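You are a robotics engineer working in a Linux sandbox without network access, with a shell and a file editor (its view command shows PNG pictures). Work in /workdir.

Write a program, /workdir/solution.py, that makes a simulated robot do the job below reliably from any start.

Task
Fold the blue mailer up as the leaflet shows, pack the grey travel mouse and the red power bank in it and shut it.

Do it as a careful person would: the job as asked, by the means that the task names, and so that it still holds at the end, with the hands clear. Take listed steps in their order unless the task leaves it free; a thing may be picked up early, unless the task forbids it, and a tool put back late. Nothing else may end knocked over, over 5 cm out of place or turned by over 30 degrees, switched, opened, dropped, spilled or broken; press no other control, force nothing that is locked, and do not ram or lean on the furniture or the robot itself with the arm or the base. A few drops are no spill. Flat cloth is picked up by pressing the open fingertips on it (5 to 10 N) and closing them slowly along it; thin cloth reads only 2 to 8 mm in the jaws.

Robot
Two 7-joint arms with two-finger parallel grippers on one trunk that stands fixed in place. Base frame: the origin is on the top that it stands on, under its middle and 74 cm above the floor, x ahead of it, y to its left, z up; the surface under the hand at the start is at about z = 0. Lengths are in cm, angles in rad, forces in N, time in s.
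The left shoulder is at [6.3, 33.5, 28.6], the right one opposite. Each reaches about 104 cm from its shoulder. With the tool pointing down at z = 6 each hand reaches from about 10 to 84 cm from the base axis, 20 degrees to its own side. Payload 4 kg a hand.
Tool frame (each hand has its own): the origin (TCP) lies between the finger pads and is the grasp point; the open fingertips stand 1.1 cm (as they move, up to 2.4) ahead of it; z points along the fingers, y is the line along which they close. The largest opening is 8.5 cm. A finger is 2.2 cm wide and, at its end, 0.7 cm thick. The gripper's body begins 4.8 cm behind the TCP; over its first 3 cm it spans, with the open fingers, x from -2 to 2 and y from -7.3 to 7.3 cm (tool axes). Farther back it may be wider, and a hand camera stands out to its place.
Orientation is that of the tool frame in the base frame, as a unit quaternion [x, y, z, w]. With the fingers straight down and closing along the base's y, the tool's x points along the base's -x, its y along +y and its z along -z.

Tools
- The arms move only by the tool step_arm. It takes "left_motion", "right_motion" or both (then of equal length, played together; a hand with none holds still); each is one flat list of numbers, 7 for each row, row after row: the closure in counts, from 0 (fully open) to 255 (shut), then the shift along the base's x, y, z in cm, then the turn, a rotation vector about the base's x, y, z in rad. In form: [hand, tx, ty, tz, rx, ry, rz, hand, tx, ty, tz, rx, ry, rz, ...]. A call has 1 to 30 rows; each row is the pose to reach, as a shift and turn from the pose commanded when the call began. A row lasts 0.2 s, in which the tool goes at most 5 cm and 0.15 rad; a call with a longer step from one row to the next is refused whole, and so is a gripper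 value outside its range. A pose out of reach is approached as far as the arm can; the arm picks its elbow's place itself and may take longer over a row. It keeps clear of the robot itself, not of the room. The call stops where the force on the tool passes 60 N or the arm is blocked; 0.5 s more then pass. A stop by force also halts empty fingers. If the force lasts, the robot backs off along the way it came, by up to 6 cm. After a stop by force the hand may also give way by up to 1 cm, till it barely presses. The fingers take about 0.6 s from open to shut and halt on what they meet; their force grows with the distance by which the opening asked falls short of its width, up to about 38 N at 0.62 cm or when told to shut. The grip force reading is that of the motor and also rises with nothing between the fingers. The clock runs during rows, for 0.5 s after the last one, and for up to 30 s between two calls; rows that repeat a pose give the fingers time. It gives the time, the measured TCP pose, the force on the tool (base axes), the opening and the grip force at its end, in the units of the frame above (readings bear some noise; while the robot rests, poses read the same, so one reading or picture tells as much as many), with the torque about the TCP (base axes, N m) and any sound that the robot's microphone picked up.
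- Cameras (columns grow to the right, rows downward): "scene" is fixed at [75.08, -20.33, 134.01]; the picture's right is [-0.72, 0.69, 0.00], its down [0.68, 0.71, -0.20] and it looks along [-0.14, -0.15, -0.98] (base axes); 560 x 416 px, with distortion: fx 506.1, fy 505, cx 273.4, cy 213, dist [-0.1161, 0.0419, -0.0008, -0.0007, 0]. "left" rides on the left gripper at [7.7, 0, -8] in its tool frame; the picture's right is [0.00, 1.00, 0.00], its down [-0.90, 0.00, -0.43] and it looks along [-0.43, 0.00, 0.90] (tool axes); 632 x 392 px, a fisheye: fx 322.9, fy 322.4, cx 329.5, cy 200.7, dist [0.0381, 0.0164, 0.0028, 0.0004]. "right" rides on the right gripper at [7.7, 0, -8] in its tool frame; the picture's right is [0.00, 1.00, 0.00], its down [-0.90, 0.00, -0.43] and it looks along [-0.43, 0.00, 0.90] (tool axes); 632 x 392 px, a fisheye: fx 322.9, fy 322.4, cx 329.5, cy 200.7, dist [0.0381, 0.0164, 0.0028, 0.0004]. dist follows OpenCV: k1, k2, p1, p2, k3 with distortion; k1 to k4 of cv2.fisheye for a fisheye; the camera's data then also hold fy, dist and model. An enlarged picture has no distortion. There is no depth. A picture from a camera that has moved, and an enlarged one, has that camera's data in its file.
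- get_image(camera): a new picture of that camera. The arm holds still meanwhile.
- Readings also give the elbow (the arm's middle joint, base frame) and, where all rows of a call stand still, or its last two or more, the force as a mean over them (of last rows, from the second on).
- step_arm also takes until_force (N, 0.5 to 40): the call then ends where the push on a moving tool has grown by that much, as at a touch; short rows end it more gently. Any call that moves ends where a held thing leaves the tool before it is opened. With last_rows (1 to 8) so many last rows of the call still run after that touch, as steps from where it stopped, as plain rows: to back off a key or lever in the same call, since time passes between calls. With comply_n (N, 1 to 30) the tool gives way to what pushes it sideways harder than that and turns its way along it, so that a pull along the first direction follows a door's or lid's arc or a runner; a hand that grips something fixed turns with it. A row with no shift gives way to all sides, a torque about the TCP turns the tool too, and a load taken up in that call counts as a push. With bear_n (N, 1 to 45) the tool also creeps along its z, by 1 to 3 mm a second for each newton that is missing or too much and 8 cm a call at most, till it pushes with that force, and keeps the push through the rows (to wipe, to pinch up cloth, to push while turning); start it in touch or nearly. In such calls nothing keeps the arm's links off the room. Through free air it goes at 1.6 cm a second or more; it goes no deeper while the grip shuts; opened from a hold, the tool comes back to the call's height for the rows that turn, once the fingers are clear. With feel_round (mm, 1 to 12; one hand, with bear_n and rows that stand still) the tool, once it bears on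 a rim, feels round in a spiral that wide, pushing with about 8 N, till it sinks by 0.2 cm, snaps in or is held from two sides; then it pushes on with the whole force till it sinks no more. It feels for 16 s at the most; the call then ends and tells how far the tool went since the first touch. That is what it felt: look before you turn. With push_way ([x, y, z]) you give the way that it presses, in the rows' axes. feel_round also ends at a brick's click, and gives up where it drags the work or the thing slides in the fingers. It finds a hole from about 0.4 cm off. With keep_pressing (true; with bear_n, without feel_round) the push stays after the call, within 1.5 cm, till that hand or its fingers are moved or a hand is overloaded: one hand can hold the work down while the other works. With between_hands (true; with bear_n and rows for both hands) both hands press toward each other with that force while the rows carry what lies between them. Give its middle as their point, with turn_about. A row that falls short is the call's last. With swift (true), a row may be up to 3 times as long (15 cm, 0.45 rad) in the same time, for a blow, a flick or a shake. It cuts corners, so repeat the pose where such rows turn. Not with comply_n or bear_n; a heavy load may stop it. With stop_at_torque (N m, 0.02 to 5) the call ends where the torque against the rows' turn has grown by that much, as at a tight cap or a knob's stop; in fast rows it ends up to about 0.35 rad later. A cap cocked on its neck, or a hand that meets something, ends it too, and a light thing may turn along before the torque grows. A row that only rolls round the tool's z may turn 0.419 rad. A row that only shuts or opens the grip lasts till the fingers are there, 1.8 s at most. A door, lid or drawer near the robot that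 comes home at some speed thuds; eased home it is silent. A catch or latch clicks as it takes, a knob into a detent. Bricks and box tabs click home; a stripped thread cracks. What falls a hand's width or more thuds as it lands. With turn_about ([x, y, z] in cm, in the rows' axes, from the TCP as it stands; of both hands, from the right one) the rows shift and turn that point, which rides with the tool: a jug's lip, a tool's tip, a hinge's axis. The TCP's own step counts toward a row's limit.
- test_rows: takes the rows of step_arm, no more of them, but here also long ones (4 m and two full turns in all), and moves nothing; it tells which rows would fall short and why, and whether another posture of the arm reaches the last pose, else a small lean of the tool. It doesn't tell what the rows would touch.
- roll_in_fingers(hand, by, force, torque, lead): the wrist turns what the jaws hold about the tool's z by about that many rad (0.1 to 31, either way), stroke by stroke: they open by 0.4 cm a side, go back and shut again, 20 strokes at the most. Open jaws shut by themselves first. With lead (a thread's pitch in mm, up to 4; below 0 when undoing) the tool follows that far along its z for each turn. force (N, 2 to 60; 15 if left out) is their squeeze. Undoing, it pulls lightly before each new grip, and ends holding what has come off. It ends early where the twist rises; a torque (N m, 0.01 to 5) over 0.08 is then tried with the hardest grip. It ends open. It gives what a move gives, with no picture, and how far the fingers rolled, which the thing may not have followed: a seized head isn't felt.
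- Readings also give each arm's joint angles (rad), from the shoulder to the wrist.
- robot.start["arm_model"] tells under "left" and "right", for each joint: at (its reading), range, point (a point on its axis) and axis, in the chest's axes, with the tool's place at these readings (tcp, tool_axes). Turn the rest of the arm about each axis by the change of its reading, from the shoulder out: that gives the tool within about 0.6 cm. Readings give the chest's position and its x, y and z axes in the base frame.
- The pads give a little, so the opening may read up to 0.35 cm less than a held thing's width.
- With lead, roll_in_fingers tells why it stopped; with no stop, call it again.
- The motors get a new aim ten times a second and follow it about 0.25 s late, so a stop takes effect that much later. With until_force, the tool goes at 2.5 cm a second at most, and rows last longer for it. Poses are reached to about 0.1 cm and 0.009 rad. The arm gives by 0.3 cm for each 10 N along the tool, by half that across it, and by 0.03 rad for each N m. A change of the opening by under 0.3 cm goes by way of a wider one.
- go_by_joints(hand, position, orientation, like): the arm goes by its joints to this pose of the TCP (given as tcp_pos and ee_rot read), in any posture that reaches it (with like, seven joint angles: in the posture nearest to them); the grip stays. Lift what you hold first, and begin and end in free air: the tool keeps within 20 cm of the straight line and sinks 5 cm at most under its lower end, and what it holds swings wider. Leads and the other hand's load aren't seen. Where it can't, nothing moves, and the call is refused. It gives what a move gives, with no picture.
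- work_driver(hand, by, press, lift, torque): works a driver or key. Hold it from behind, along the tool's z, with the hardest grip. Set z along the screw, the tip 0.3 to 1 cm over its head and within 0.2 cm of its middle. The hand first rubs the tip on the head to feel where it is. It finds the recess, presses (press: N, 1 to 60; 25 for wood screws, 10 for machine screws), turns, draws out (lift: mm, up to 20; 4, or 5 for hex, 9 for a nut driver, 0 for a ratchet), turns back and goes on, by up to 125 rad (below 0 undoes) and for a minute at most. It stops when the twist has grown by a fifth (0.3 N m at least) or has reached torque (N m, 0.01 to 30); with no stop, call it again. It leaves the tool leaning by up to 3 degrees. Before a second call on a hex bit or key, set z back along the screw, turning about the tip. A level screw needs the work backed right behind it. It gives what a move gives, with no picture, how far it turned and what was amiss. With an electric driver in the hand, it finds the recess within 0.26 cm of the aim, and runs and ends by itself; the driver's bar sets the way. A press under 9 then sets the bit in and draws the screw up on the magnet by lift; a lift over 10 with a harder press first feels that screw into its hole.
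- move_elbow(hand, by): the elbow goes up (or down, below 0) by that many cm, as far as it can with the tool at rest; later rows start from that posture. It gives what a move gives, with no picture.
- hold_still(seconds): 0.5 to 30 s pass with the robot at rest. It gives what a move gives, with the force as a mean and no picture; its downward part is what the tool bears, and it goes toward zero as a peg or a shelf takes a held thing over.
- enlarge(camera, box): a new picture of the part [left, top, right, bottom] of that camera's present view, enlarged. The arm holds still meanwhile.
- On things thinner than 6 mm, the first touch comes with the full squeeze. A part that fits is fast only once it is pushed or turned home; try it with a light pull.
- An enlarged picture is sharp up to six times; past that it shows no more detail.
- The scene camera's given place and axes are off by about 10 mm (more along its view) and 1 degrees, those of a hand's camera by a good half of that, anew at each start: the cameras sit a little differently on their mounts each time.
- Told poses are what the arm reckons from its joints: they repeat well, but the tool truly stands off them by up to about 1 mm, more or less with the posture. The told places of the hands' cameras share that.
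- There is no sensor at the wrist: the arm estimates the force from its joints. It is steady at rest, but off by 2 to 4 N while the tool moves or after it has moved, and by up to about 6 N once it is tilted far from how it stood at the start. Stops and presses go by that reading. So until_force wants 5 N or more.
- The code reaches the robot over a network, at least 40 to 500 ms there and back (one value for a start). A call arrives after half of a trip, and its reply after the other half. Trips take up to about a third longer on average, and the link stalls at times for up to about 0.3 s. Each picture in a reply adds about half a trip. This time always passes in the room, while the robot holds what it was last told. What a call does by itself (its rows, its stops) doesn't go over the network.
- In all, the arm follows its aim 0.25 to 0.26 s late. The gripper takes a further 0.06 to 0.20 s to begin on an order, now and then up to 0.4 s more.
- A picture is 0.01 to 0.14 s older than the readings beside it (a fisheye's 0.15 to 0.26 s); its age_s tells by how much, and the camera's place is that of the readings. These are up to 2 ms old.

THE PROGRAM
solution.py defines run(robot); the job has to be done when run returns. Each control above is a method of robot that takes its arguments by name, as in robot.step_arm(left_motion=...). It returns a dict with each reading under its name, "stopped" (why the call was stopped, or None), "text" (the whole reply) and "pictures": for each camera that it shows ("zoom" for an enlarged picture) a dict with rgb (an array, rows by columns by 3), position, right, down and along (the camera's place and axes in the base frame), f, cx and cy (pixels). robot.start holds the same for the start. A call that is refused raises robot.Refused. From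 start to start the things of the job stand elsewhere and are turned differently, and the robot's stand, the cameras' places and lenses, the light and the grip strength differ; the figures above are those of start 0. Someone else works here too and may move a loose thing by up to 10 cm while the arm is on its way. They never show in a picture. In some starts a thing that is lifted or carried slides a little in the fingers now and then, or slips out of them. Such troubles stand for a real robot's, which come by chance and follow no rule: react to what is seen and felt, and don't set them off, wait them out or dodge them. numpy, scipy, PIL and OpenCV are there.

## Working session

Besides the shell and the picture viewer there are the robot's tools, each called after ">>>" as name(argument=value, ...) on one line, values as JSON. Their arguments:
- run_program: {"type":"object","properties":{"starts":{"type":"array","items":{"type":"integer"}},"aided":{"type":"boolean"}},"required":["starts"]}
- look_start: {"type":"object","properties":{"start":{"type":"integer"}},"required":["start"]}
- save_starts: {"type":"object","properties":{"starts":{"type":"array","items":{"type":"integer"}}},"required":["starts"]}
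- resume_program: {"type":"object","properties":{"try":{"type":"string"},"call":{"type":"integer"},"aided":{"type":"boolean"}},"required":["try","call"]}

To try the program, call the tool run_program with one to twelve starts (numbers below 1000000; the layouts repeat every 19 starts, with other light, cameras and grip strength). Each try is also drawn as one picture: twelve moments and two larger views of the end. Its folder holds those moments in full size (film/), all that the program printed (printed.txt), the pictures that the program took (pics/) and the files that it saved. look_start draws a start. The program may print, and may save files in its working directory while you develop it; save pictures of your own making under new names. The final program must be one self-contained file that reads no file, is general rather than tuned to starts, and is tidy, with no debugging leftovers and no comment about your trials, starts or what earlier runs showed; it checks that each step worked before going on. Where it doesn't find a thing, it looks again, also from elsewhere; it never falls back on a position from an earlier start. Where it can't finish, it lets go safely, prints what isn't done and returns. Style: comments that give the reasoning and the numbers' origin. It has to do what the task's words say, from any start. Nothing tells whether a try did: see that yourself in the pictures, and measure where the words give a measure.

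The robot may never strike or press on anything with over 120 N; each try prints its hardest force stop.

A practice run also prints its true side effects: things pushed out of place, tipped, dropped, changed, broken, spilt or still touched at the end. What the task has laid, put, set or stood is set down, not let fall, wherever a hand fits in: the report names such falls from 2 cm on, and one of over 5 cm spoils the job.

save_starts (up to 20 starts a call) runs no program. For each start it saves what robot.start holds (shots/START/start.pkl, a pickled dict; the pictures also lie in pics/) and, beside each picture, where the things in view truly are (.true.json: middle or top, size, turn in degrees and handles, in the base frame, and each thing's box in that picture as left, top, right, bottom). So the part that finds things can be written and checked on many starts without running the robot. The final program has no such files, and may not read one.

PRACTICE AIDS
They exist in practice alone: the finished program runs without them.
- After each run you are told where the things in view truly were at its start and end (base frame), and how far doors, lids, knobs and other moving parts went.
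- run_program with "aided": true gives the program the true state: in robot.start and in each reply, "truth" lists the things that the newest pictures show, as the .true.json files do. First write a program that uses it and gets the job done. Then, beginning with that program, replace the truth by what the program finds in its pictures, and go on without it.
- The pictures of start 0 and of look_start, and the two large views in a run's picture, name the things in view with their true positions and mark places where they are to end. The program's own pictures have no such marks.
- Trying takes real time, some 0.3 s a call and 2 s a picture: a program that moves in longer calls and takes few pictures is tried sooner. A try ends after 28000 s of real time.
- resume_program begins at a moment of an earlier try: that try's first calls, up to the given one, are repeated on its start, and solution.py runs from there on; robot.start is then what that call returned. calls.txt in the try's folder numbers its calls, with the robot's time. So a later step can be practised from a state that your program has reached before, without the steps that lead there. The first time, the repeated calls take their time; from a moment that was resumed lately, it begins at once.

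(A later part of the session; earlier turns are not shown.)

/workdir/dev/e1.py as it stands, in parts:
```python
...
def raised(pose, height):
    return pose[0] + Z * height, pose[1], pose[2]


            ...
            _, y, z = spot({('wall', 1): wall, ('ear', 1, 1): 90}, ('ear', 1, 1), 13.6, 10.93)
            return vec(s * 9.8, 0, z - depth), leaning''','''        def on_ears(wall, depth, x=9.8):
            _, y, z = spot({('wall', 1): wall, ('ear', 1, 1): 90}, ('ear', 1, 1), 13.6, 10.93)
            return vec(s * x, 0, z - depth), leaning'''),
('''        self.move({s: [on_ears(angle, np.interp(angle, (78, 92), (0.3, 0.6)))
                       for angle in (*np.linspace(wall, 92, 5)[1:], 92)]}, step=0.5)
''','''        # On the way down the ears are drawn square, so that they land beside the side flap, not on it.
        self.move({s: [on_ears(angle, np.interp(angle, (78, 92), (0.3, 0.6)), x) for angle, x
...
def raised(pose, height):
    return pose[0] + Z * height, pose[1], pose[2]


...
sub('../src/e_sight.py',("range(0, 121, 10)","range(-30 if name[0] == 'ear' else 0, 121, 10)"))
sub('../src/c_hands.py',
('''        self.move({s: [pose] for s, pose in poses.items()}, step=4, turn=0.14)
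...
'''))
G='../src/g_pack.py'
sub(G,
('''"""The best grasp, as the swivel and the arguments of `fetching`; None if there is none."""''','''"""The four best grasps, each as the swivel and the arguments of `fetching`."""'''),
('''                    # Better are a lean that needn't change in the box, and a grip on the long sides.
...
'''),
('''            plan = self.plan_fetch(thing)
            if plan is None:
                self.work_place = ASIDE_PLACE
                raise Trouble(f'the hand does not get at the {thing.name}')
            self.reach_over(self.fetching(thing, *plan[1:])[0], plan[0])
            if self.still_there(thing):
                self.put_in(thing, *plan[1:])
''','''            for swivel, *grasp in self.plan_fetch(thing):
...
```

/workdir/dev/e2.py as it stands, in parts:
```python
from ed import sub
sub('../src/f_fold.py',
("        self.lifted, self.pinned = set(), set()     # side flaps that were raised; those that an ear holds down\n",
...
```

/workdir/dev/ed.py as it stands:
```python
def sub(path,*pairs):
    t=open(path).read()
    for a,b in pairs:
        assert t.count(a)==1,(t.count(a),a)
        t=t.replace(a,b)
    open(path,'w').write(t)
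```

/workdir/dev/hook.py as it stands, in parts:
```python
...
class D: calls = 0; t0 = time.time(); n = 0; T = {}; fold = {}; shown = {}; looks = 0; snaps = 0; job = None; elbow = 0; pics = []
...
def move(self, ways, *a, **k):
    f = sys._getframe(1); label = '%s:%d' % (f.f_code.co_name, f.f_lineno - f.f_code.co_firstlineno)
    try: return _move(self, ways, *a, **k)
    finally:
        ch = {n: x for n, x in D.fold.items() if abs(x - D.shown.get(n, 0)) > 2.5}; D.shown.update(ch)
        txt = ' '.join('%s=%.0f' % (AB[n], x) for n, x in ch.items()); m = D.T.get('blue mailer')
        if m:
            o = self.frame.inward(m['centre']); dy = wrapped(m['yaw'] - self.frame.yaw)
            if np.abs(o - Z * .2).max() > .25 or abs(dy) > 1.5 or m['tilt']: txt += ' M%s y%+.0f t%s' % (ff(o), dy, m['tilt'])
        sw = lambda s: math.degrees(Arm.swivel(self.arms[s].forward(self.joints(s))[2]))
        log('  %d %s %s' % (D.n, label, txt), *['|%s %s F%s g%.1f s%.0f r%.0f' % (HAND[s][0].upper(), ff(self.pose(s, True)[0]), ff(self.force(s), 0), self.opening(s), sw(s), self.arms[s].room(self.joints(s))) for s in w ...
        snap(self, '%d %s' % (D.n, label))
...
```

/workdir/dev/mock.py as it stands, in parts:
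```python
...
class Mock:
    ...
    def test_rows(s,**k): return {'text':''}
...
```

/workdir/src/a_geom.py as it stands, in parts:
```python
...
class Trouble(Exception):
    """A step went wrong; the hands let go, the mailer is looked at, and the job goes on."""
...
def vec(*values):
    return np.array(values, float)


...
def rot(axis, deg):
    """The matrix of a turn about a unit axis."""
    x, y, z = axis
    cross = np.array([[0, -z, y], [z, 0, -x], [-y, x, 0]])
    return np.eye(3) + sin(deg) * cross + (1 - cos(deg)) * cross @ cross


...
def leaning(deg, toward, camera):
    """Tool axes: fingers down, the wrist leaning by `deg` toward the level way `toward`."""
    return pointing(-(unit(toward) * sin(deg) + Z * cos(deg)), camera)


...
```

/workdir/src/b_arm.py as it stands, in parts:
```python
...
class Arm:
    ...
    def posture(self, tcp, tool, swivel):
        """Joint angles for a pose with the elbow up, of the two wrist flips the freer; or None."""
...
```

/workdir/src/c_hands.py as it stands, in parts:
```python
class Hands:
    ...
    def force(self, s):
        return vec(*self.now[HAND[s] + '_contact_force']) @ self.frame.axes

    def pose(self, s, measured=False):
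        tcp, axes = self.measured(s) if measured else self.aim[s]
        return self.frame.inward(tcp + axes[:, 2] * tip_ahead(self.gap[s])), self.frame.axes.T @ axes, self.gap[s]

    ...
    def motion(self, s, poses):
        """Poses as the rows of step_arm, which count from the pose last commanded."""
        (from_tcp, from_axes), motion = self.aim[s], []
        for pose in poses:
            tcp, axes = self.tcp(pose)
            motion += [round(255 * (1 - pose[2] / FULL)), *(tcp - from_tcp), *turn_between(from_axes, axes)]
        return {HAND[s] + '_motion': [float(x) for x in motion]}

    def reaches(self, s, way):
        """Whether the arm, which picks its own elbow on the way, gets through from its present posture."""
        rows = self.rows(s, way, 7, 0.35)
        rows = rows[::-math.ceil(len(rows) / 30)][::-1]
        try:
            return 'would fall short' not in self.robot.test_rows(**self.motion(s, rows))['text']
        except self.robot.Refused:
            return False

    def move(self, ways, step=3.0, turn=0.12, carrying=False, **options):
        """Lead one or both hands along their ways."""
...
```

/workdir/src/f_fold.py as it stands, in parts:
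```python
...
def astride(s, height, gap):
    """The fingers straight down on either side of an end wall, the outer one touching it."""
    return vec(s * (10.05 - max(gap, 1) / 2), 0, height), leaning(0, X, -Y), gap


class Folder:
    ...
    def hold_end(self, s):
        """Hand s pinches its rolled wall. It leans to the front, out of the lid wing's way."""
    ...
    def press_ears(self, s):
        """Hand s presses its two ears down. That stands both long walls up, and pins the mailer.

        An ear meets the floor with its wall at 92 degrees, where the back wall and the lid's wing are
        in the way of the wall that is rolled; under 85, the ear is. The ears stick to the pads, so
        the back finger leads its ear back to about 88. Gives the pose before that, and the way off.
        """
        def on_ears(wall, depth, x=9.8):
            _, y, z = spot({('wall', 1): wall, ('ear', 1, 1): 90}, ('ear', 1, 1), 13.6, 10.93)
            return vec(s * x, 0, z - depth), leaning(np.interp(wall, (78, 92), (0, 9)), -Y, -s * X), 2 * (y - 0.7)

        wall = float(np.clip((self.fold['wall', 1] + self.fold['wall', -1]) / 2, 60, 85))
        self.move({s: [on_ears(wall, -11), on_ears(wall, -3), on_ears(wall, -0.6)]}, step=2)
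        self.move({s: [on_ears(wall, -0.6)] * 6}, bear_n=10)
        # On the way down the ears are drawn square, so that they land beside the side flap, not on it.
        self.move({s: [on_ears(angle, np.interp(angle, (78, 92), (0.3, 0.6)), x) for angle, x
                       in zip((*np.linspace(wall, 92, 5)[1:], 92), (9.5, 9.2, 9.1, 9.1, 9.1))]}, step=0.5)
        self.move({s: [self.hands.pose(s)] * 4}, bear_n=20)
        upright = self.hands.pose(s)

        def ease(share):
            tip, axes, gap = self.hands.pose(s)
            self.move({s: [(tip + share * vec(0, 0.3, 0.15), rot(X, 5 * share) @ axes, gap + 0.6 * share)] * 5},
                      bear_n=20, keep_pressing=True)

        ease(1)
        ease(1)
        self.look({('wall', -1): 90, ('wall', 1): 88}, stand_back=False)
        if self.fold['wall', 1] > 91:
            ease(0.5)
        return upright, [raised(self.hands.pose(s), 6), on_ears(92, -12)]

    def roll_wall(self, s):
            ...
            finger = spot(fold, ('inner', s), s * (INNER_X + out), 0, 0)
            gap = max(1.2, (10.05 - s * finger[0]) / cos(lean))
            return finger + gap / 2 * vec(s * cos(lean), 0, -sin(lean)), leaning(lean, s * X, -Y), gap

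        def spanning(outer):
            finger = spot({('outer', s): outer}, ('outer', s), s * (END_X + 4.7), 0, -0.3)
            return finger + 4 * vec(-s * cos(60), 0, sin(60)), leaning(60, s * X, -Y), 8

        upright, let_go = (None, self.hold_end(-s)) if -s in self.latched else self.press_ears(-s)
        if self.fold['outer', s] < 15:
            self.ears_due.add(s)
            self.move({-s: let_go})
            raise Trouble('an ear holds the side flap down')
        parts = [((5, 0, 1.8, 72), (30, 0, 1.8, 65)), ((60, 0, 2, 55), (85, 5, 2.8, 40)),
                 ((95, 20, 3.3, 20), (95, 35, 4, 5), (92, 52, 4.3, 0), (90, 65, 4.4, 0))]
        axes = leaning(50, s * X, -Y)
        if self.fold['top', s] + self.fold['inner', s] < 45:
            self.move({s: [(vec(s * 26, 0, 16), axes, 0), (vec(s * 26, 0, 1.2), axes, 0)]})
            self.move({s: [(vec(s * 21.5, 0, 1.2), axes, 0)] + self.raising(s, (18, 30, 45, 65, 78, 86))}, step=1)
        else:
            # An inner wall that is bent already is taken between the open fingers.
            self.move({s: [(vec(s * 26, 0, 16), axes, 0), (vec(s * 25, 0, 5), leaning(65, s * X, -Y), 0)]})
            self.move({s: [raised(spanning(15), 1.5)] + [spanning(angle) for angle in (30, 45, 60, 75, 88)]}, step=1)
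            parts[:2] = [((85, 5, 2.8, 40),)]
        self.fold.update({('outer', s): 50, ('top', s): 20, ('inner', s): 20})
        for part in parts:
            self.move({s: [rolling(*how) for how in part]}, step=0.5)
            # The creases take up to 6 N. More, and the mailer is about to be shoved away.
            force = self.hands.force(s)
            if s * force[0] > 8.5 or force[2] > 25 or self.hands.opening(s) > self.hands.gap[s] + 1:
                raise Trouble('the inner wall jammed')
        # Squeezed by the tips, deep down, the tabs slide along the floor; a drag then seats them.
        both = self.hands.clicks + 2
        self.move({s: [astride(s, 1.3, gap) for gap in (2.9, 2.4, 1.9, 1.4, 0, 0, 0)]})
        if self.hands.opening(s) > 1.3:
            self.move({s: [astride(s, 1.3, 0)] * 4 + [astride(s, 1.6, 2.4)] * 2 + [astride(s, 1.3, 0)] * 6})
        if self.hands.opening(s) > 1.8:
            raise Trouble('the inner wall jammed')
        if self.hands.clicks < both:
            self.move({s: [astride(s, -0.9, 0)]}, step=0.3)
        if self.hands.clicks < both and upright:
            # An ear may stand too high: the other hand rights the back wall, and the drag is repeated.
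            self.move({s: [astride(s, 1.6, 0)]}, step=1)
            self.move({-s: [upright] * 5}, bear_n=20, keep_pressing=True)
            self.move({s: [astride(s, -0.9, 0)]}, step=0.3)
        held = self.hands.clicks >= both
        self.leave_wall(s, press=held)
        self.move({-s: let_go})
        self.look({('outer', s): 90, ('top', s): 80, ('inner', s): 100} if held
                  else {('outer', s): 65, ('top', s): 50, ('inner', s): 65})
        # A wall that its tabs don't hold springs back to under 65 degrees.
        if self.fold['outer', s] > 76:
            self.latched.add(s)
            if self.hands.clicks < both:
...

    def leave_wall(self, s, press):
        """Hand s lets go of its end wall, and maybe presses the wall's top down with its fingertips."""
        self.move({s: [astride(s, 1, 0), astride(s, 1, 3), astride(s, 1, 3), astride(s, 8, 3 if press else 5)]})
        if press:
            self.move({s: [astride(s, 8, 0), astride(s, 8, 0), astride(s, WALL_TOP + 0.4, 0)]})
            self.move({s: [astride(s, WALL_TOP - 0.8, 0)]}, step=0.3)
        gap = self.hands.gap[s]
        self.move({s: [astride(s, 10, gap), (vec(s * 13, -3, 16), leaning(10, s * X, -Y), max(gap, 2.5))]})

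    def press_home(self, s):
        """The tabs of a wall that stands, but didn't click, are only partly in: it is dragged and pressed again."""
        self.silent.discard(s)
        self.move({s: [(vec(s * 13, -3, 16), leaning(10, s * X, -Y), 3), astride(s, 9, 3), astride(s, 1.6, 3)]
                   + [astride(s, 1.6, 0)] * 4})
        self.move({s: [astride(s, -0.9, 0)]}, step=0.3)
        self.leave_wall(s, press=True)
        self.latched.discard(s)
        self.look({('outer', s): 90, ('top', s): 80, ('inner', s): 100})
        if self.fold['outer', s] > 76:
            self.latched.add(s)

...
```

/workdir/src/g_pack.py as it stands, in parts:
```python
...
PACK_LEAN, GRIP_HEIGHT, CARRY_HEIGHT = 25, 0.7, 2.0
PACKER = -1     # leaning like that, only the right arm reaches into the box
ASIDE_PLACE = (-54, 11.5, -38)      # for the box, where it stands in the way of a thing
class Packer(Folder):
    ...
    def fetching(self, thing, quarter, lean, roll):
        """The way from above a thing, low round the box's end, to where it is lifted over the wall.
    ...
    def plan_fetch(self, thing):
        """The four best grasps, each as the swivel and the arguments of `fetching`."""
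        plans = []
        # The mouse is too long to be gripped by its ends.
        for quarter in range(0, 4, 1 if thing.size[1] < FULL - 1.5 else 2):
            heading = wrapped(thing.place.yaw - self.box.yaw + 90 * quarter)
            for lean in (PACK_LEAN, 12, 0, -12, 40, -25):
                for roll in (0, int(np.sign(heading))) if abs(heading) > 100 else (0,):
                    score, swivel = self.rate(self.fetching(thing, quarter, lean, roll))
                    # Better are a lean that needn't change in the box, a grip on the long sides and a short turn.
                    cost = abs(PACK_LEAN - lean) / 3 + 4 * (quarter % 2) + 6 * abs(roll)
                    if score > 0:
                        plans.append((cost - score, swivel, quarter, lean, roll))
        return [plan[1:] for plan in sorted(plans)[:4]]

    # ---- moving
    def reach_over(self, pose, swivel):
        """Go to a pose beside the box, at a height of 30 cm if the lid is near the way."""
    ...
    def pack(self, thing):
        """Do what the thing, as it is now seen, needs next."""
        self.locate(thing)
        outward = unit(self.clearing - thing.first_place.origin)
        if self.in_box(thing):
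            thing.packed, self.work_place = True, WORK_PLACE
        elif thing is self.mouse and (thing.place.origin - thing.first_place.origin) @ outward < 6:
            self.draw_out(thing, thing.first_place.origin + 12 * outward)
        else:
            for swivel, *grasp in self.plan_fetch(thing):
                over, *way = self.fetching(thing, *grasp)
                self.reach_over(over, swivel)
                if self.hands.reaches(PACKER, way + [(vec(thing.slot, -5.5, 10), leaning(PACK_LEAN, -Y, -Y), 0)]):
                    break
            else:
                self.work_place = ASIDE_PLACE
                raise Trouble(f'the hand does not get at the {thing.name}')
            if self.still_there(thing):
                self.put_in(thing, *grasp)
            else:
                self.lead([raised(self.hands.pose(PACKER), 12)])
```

View /workdir/pics/s.png

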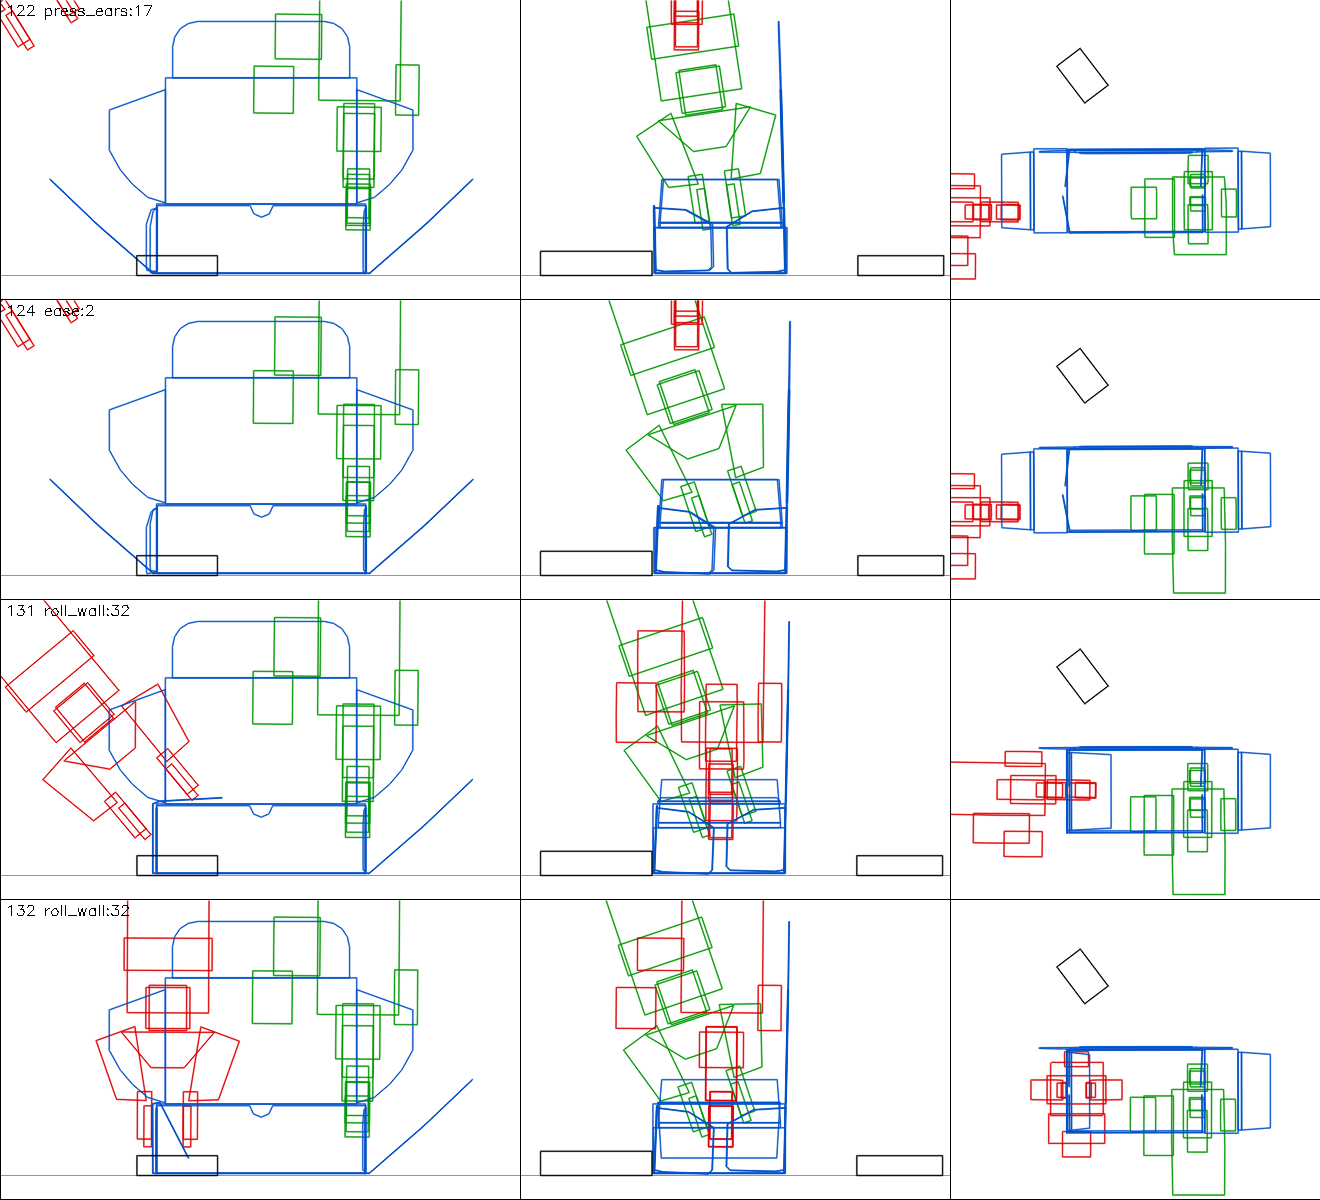

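```bash
cd /workdir/runs; awk '/STEP.*rolling.*left/{c++} c==1' 060_start21/log.txt | cut -c1-190 | head -42; awk '/STEP.*bank/{c++} c>=1' 060_start21/log.txt | cut -c1-200 | head -40; grep -h "TEST" 060*/log.txt | cut -c1-120 | sort | uniq -c
```

```text
STEP call 153 t334 elbow -6: rolling the inner wall at the left hand
  154 hold_end:4  |R -9.4,-2.4,2.8 F1,-1,7 g1.0 s25 r47
  155 roll_wall:23  |L 26.0,-0.0,1.2 F-2,-1,1 g0.0 s54 r17
  156 roll_wall:24 rbe=89 row=85 |L 10.9,-0.0,8.3 F-3,-1,2 g0.0 s76 r25
  157 roll_wall:32 rfe=90 row=90 rwt=14 riw=11 |L 9.5,-0.0,7.4 F-1,-1,6 g3.2 s71 r27
  158 roll_wall:32 rwt=76 |L 8.1,-0.1,5.3 F-2,-1,2 g4.9 s32 r38
  159 roll_wall:32 rwt=90 riw=62 fw=90 M-0.0,0.3,0.2 y+0 t0 |L 8.6,-0.1,2.7 F-2,-1,5 g2.9 s-9 r59
  160 roll_wall:39 rwt=71 riw=109 |L 9.5,-0.1,1.6 F1,-1,7 g0.9 s-9 r61
  161 roll_wall:45  |L 9.5,-0.1,1.6 F12,8,43 g0.9 s-9 r61
  162 leave_wall:2 riw=106 |L 7.6,-0.0,8.0 F-2,1,-0 g5.1 s-9 r52
    >> left hand out of reach, approached as far as the arm can: row 1 (row 1: the arm would meet the other arm; short by 2.0 cm and 0.0 rad)
  164 leave_wall:7  |L 13.1,-3.1,16.1 F-1,0,1 g5.1 s15 r59
  165 roll_wall:53  |R -15.9,-5.0,14.0 F1,-0,0 g3.3 s21 r30
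  166 settle:3  |L 19.0,-3.1,22.0 F-2,0,2 g4.0 s20 r44 |R -18.9,-2.9,21.9 F2,-1,0 g4.0 s16 r23
LOOK 169 [[184, 156], [169, 125], [172, 118]] 1.1s err -0.38,1.21 y0.6 bw 90/84 rbe 101/90 rwt 50/73 riw 66/106
STEP call 169 t369 elbow -6: pressing the wall at the left hand home
    >> heard: click, click
    >> stopped in row 11 (left hand): the force on the tool passed its limit at 75 N (the readings are from after the stop); the commanded pose is now the measured one
  170 press_home:3 rwt=84 riw=95 M-0.4,-1.4,1.0 y-1 t5 |L 8.1,0.0,6.4 F1,1,6 g3.4 s13 r53
  171 let_go:9  M0.5,-1.3,0.2 y-2 t0 |L 8.0,0.0,22.3 F-0,-0,1 g5.4 s13 r32
  172 settle:3  M0.5,-1.3,0.2 y-2 t0 |L 19.0,-3.1,21.9 F-1,-1,1 g4.0 s20 r41 |R -19.0,-3.0,22.0 F1,-0,0 g4.0 s15 r23
LOOK 175 [[189, 167], [175, 132], [171, 122]] 0.5s err -0.32,1.12 y0.9 bw 90/84
STEP call 175 t379 elbow -6: creasing the tuck flap
  176 hold_end:4  M0.0,-1.1,0.2 y+0 t0 |R -9.5,-2.5,3.0 F0,-1,8 g1.0 s22 r48
  177 crease_tuck:8  M0.0,-1.0,0.2 y+0 t0 |L 20.0,5.7,22.5 F-3,0,3 g4.0 s108 r3
  178 crease_tuck:9 l=4 M0.0,-1.0,0.2 y+0 t0 |L 5.1,5.8,20.5 F-6,0,2 g0.3 s113 r14
  179 crease_tuck:10 tf=110 M0.0,-0.9,0.2 y+0 t0 |L 5.1,3.3,17.0 F-3,-1,4 g0.3 s117 r3
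  180 crease_tuck:11 l=1 tf=56 M-0.1,-1.0,0.2 y+0 t0 |L 20.0,1.9,20.5 F-3,-2,2 g3.0 s88 r17
  181 crease_tuck:13  M0.0,-1.1,0.2 y+0 t0 |R -16.1,-4.9,14.1 F1,-0,1 g3.5 s19 r32
  182 settle:3  M0.0,-1.1,0.2 y+0 t0 |L 19.1,-3.1,21.9 F-1,-1,2 g4.0 s37 r42 |R -19.0,-3.0,22.0 F-2,-0,1 g4.0 s15 r23
LOOK 186 [[182, 157], [164, 104], [191, 95]] 0.4s err -0.34,1.13 y0.6 bw 90/84 tf 127/56
STEP call 186 t415 elbow -6: creasing the lid wing at the left hand
  187 hold_end:4  M0.0,-1.0,0.2 y+0 t0 |R -9.5,-2.5,3.0 F2,-1,11 g1.0 s22 r48
  188 crease_wing:11  M-0.0,-0.9,0.2 y+0 t0 |L 12.4,10.4,11.7 F-4,-1,2 g4.2 s72 r6
  189 crease_wing:12 rlw=165 M-0.1,-0.8,0.3 y+0 t1 |L 5.1,5.4,11.7 F-1,-2,1 g1.3 s71 r21
  190 crease_wing:13 rlw=172 M-0.1,-0.8,0.3 y+0 t1 |L 5.0,5.5,11.7 F-1,-2,2 g0.8 s70 r21
  191 crease_wing:14 rlw=94 M-0.0,-0.9,0.2 y+0 t0 |L 9.9,4.1,11.7 F-4,-2,2 g4.2 s71 r17
  192 crease_wing:16 bw=86 M-0.0,-0.9,0.2 y+0 t0 |L 21.0,4.0,16.1 F-2,-1,1 g5.3 s69 r6
  193 crease_wing:17  M-0.1,-1.0,0.2 y+0 t0 |R -16.0,-5.0,14.1 F0,0,-0 g3.6 s19 r31
  194 settle:3  M-0.1,-1.0,0.2 y+0 t0 |L 19.0,-3.0,22.0 F-2,-2,2 g4.2 s1 r41 |R -19.0,-3.0,22.0 F0,0,-1 g4.0 s15 r23
LOOK 197 [[184, 136], [175, 56], [172, 74]] 0.9s NOT SEEN
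  198 settle:3  M-0.1,-1.0,0.2 y+0 t0 |L 21.7,-3.0,26.3 F-2,-1,-0 g4.0 s0 r42 |R -21.7,-2.9,26.3 F2,-0,0 g4.0 s15 r15
STEP call 247 t537 elbow 0: packing the red power bank
FIND 250 red power bank 0.1s 30.1,-32.8 y71 true 29.9,-32.5,0.9 y252 t0
  251 lead:1  M0.3,-1.1,0.2 y-0 t0 |R -18.8,-3.0,29.9 F0,0,-1 g6.6 s-14 r20
  253 lead:1  M0.3,-1.1,0.2 y-0 t0 |R -6.1,16.5,10.0 F2,1,1 g6.6 s33 r15
    >> TEST every row is in reach
FIND 256 red power bank 0.1s 29.7,-32.4 y71 true 29.9,-32.5,0.9 y252 t0
  257 lead:1  M0.3,-1.1,0.2 y-0 t0 |R -5.6,16.8,4.0 F0,0,3 g6.6 s35 r11
  258 lead:1  M0.3,-1.1,0.2 y-0 t0 |R -5.7,16.7,0.9 F2,1,-1 g4.2 s34 r10
    >> right hand out of reach, approached as far as the arm can: row 30 (row 30: joint 5, 7 at its end (1 is at the shoulder); short by 0.7 cm and 0.14 rad)
    >> right hand out of reach, approached as far as the arm can: row 1 (row 1: joint 5, 7 at its end (1 is at the shoulder); short by 0.7 cm and 0.105 rad)
    >> right hand out of reach, approached as far as the arm can: row 1 (row 1: joint 5, 7 at its end (1 is at the shoulder); short by 0.7 cm and 0.105 rad)
    >> right hand out of reach, approached as far as the arm can: row 1 (row 1: joint 5, 7 at its end (1 is at the shoulder); short by 0.6 cm and 0.122 rad)
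    >> right hand out of reach, approached as far as the arm can: row 1 (row 1: joint 5, 7 at its end (1 is at the shoulder); short by 0.6 cm and 0.105 rad)
    >> right hand out of reach, approached as far as the arm can: row 1 (row 1: joint 5, 7 at its end (1 is at the shoulder); short by 0.6 cm and 0.105 rad)
  264 lead:1  M0.3,-1.1,0.2 y-0 t0 |R -21.0,-2.0,2.9 F1,0,0 g4.2 s4 r-0
  265 lead:1  M0.3,-1.1,0.2 y-0 t0 |R -21.0,-2.0,0.9 F1,0,1 g4.2 s4 r-1
  266 let_go:9  M0.3,-1.1,0.2 y-0 t0 |R -19.4,0.1,16.5 F1,1,-1 g6.2 s5 r-2
    >> right hand out of reach, approached as far as the arm can: row 1 (row 1: joint 5, 7 at its end (1 is at the shoulder); short by 1.0 cm and 0.122 rad)
    >> right hand out of reach, approached as far as the arm can: row 1 (row 1: joint 5, 7 at its end (1 is at the shoulder); short by 0.9 cm and 0.122 rad)
    >> right hand out of reach, approached as far as the arm can: row 1 (row 1: joint 5, 7 at its end (1 is at the shoulder); short by 0.9 cm and 0.122 rad)
    >> right hand out of reach, approached as far as the arm can: row 1 (row 1: joint 5, 7 at its end (1 is at the shoulder); short by 0.9 cm and 0.122 rad)
    >> right hand out of reach, approached as far as the arm can: row 1 (row 1: joint 5, 7 at its end (1 is at the shoulder); short by 0.9 cm and 0.122 rad)
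    >> right hand out of reach, approached as far as the arm can: row 1 (row 1: joint 5, 7 at its end (1 is at the shoulder); short by 0.9 cm and 0.105 rad)
  272 settle:3  M0.3,-1.1,0.2 y-0 t0 |L 19.1,-2.9,22.0 F-0,0,2 g4.0 s1 r40 |R -19.1,-0.3,16.6 F2,2,0 g5.3 s5 r-0
  275 settle:10  M0.3,-1.1,0.2 y-0 t0 |L 19.0,-3.0,22.0 F-1,-0,1 g4.0 s2 r40 |R -19.0,-2.9,22.0 F1,-1,2 g4.0 s-0 r26
LOOK 278 [[178, 146], [166, 79], [170, 83]] 0.6s err -0.28,1.10 y0.1 bw 90/86 tf 159/55 llw 88/94
STEP call 278 t600 elbow -17: packing the red power bank
FIND 281 red power bank 0.1s 50.7,-43.6 y69 true 50.5,-43.8,0.9 y69 t0
  282 lead:1  M0.3,-1.1,0.2 y-0 t0 |R -19.0,-3.0,22.0 F-0,0,0 g6.6 s-1 r27
    >> TEST every row is in reach
FIND 286 red power bank 0.1s 50.5,-43.8 y69 true 50.5,-43.8,0.9 y69 t0
  287 lead:1  M0.3,-1.1,0.2 y-0 t0 |R -20.7,-1.5,4.1 F1,2,1 g6.6 s0 r40
  288 lead:1  M0.3,-1.1,0.2 y-0 t0 |R -20.7,-1.4,1.0 F-1,2,-0 g4.2 s0 r42
  289 lead:1  M0.3,-1.1,0.2 y-0 t0 |R -21.0,-5.5,3.1 F1,1,-1 g4.2 s-3 r36
  290 lead:1  M0.3,-1.1,0.2 y-0 t0 |R 2.5,0.3,2.3 F2,-0,-0 g4.2 s-5 r49
  291 lead:1  M0.3,-1.1,0.2 y-0 t0 |R 2.5,0.3,1.4 F2,0,-0 g4.2 s-5 r50
  292 lead:1  M0.3,-1.1,0.2 y-0 t0 |R 2.5,-0.7,4.9 F2,-1,-1 g5.0 s-5 r45
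  293 lead:1  M0.3,-1.1,0.2 y-0 t0 |R -12.0,-8.0,18.1 F1,-1,1 g5.0 s-3 r16
  294 settle:3  M0.3,-1.1,0.2 y-0 t0 |L 19.0,-3.0,22.0 F-1,-2,2 g4.0 s1 r40 |R -18.9,-3.1,22.1 F1,-0,-0 g4.0 s-10 r29
LOOK 297 [[178, 146], [168, 75], [171, 81]] 0.6s err -0.28,1.11 y0.1 bw 90/86 tf 159/55 llw 88/94
     16     >> TEST every row is in reach
```

```bash
cd /workdir/dev; cat > e3.py <<'E'
from ed import sub
F='../src/f_fold.py'
sub(F,
('''        An ear meets the floor with its wall at 92 degrees, where the back wall and the lid's wing are
        in the way of the wall that is rolled; under 85, the ear is. The ears stick to the pads, so
        the back finger leads its ear back to about 88. Gives the pose before that, and the way off.
        """
        def on_ears(wall, depth, x=9.8):''','''        An ear meets the floor with its wall at 92 degrees, where the lid's wing is in the way of the
        wall that is rolled. So the back finger lets its ear back to about 88. Gives the way off.
        """
        def on_ears(wall, depth):'''),
("return vec(s * x, 0, z - depth), leaning","return vec(s * 9.8, 0, z - depth), leaning"),
('''        # On the way down the ears are drawn square, so that they land beside the side flap, not on it.
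        self.move({s: [on_ears(angle, np.interp(angle, (78, 92), (0.3, 0.6)), x) for angle, x
                       in zip((*np.linspace(wall, 92, 5)[1:], 92), (9.5, 9.2, 9.1, 9.1, 9.1))]}, step=0.5)
''','''        self.move({s: [on_ears(angle, np.interp(angle, (78, 92), (0.3, 0.6)))
                       for angle in (*np.linspace(wall, 92, 5)[1:], 92)]}, step=0.5)
'''),
('''        upright = self.hands.pose(s)

''','''
'''),
('''        return upright, [raised(self.hands.pose(s), 6), on_ears(92, -12)]
''','''        # On both ears, the fingertips stand 4.2 cm high.
        if self.hands.pose(s, measured=True)[0][2] < 3.85:
            raise Trouble('an ear slipped from under the fingers')
        return [raised(self.hands.pose(s), 6), on_ears(92, -12)]

    def ease_front(self, s):
        """Hand s, which presses its ears down, lets the front wall back by about 4 degrees.

        The inner wall fits between the long walls only if they lean in by less than 2 degrees. The
        front finger rises by 0.5 cm, of which 0.2 only unload it; the back one hardly moves.
        """
        tip, axes, gap = self.hands.pose(s, measured=True)
        short = 0.3
        for _ in range(7):
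            self.move({s: [(self.hands.pose(s)[0] + Z * max(short, 0.15), rot(X, -4.5) @ axes, gap)] * 2})
            short = tip[2] + 0.3 - self.hands.pose(s, measured=True)[0][2]
            if short < 0.06:
                break
'''),
('''        upright, let_go = (None, self.hold_end(-s)) if -s in self.latched else self.press_ears(-s)
''','''        first = -s not in self.latched
        let_go = self.press_ears(-s) if first else self.hold_end(-s)
'''),
('''            # An inner wall that is bent already is taken between the open fingers.
''','''            # An inner wall that is bent already is taken between the open fingers. Its crease is
            # soft by now, so the finger bears right on it to turn the top over.
'''),
('''            parts[:2] = [((85, 5, 2.8, 40),)]
''','''            parts = [((45, 40, 1.5, 60), (65, 50, 0.9, 58)), ((80, 55, 0.6, 56), (100, 60, 0.5, 55), (100, 60, 0.5, 55),
                                                              (92, 60, 2.2, 32), (90, 62, 3.6, 12), (90, 65, 4.4, 0))]
'''),
('''        for part in parts:
''','''        for part in parts:
            if first and part is parts[-1]:
                self.ease_front(-s)
'''),
('''        if self.hands.clicks < both:
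            self.move({s: [astride(s, -0.9, 0)]}, step=0.3)
        if self.hands.clicks < both and upright:
            # An ear may stand too high: the other hand rights the back wall, and the drag is repeated.
            self.move({s: [astride(s, 1.6, 0)]}, step=1)
            self.move({-s: [upright] * 5}, bear_n=20, keep_pressing=True)
            self.move({s: [astride(s, -0.9, 0)]}, step=0.3)
''','''        if self.hands.clicks < both:
            self.drag(s)
        if self.hands.clicks < both:
            self.move({s: [astride(s, 1.3, 0), astride(s, 1.3, 1.4), astride(s, 1.3, 1.4)] + [astride(s, 2, 1.4)]
                       + [astride(s, 2, 0)] * 3}, step=1)
            self.drag(s)
'''),
('''    def leave_wall(self''','''    def drag(self, s):
        """Hand s, which squeezes its end wall, goes down it. The pads slip at 25 to 55 N, by the
        grip's strength; till they do, the arm gives by 0.04 cm a newton."""
        clicks, height = self.hands.clicks, self.hands.pose(s)[0][2] - 1.6
        for _ in range(3):
            self.move({s: [astride(s, height, 0)]}, step=0.3)
            further = min(height + 0.9, 0.035 * (52 - np.linalg.norm(self.hands.force(s))))
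            if further < 0.15 or self.hands.clicks >= clicks + 2 and height < 0:
                break
            height -= further

    def leave_wall(self'''),
('''        self.move({s: [(vec(s * 13, -3, 16), leaning(10, s * X, -Y), 3), astride(s, 9, 3), astride(s, 1.6, 3)]
                   + [astride(s, 1.6, 0)] * 4})
        self.move({s: [astride(s, -0.9, 0)]}, step=0.3)
''','''        _, axes, _ = astride(s, 0, 0)
        self.move({s: [(vec(s * 13, -3, 16), leaning(10, s * X, -Y), 3.5), (vec(s * 9.5, 0, 9), axes, 3.5),
                       (vec(s * 9.5, 0, 1.6), axes, 3.5)] + [astride(s, 1.6, 0)] * 4})
        self.drag(s)
'''))
sub('../src/c_hands.py',('''    def reaches(self, s, way):
        """Whether the arm, which picks its own elbow on the way, gets through from its present posture."""
        rows = self.rows(s, way, 7, 0.35)
        rows = rows[::-math.ceil(len(rows) / 30)][::-1]
        try:
            return 'would fall short' not in self.robot.test_rows(**self.motion(s, rows))['text']
        except self.robot.Refused:
            return False

''',''))
sub('../src/g_pack.py',
('''"""The four best grasps, each as the swivel and the arguments of `fetching`."""''','''"""The best grasp, as the swivel and the arguments of `fetching`; None if there is none."""'''),
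("        return [plan[1:] for plan in sorted(plans)[:4]]\n","        return min(plans)[1:] if plans else None\n"),
("6 * abs(roll)","9 * abs(roll)"),
('''            for swivel, *grasp in self.plan_fetch(thing):
                over, *way = self.fetching(thing, *grasp)
                self.reach_over(over, swivel)
                if self.hands.reaches(PACKER, way + [(vec(thing.slot, -5.5, 10), leaning(PACK_LEAN, -Y, -Y), 0)]):
                    break
            else:
                self.work_place = ASIDE_PLACE
                raise Trouble(f'the hand does not get at the {thing.name}')
''','''            plan = self.plan_fetch(thing)
            if plan is None:
                self.work_place = ASIDE_PLACE
                raise Trouble(f'the hand does not get at the {thing.name}')
            swivel, *grasp = plan
            self.reach_over(self.fetching(thing, *grasp)[0], swivel)
'''))
sub('hook.py',("if abs(x - D.shown.get(n, 0)) > 2.5}","if abs(x - D.shown.get(n, 0)) > (0.8 if n[0] == 'wall' else 2.5)}"))
E
python3 e3.py && cd .. && STOP=creasing LIMIT=30 sh mk.sh && cd dev && timeout 200 python3 mock.py 12 0 | tail -5
```

```text
0 raising the outer wall at the left
0 raising the outer wall at the righ
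0 rolling the inner wall at the righ
0 rolling the inner wall at the left
0 creasing the tuck flap l 10 [-6, 46, -16, 135, -101, 71, 2] s12 crease_tuck:8
```

```bash
cd /workdir; cat mk.sh; wc -l src/*.py solution.py; head -c 600 solution.py; grep -n "STOP\|LIMIT" solution.py | head
```

```text
# usage: [S=runs/NNN_startK/mark_123] [TRUST=1] [STOP=word] sh mk.sh [final]
if [ "$1" = final ]; then cat src/*.py > solution.py; else
{ cat src/*.py; if [ -n "$S" ]; then echo "STATE = '$(base64 -w0 $S.pkl)'"; else echo "STATE = None"; fi; echo "LIMIT = ${LIMIT:-35}; TRUST = ${TRUST:-0}; STOP = '$STOP'"; cat dev/hook.py; } > solution.py; fi; python3 -m py_compile solution.py
   170 src/a_geom.py
   102 src/b_arm.py
   146 src/c_hands.py
   238 src/d_eyes.py
    84 src/e_sight.py
   568 src/f_fold.py
   308 src/g_pack.py
    84 src/h_job.py
  1852 solution.py
  3552 total
"""Fold the blue mailer as its leaflet shows, pack the mouse and the power bank, shut it.

Lengths are in cm and angles in degrees, unless they go to the robot. Most ways are laid out
in the mailer's own frame: the origin lies on the table under the middle of its floor, x runs
along its long side, y toward the lid. The left hand works at the end s = +1 (x > 0), the
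right hand at the end s = -1. e = -1 stands for the front wall, e = +1 for the back wall.
"""
import math
import re

import cv2
import numpy as np
from scipy.spatial.transform import Rotation

X, Y, Z = np.eye(3)
ENDS = (1, -1)
HAND1702:LIMIT = 30; TRUST = 0; STOP = 'creasing'
1720:            if D.calls > 450 or time.time() - D.t0 > LIMIT * 60: raise SystemExit
1836:    if n and STOP and STOP in n[0]: raise SystemExit
```

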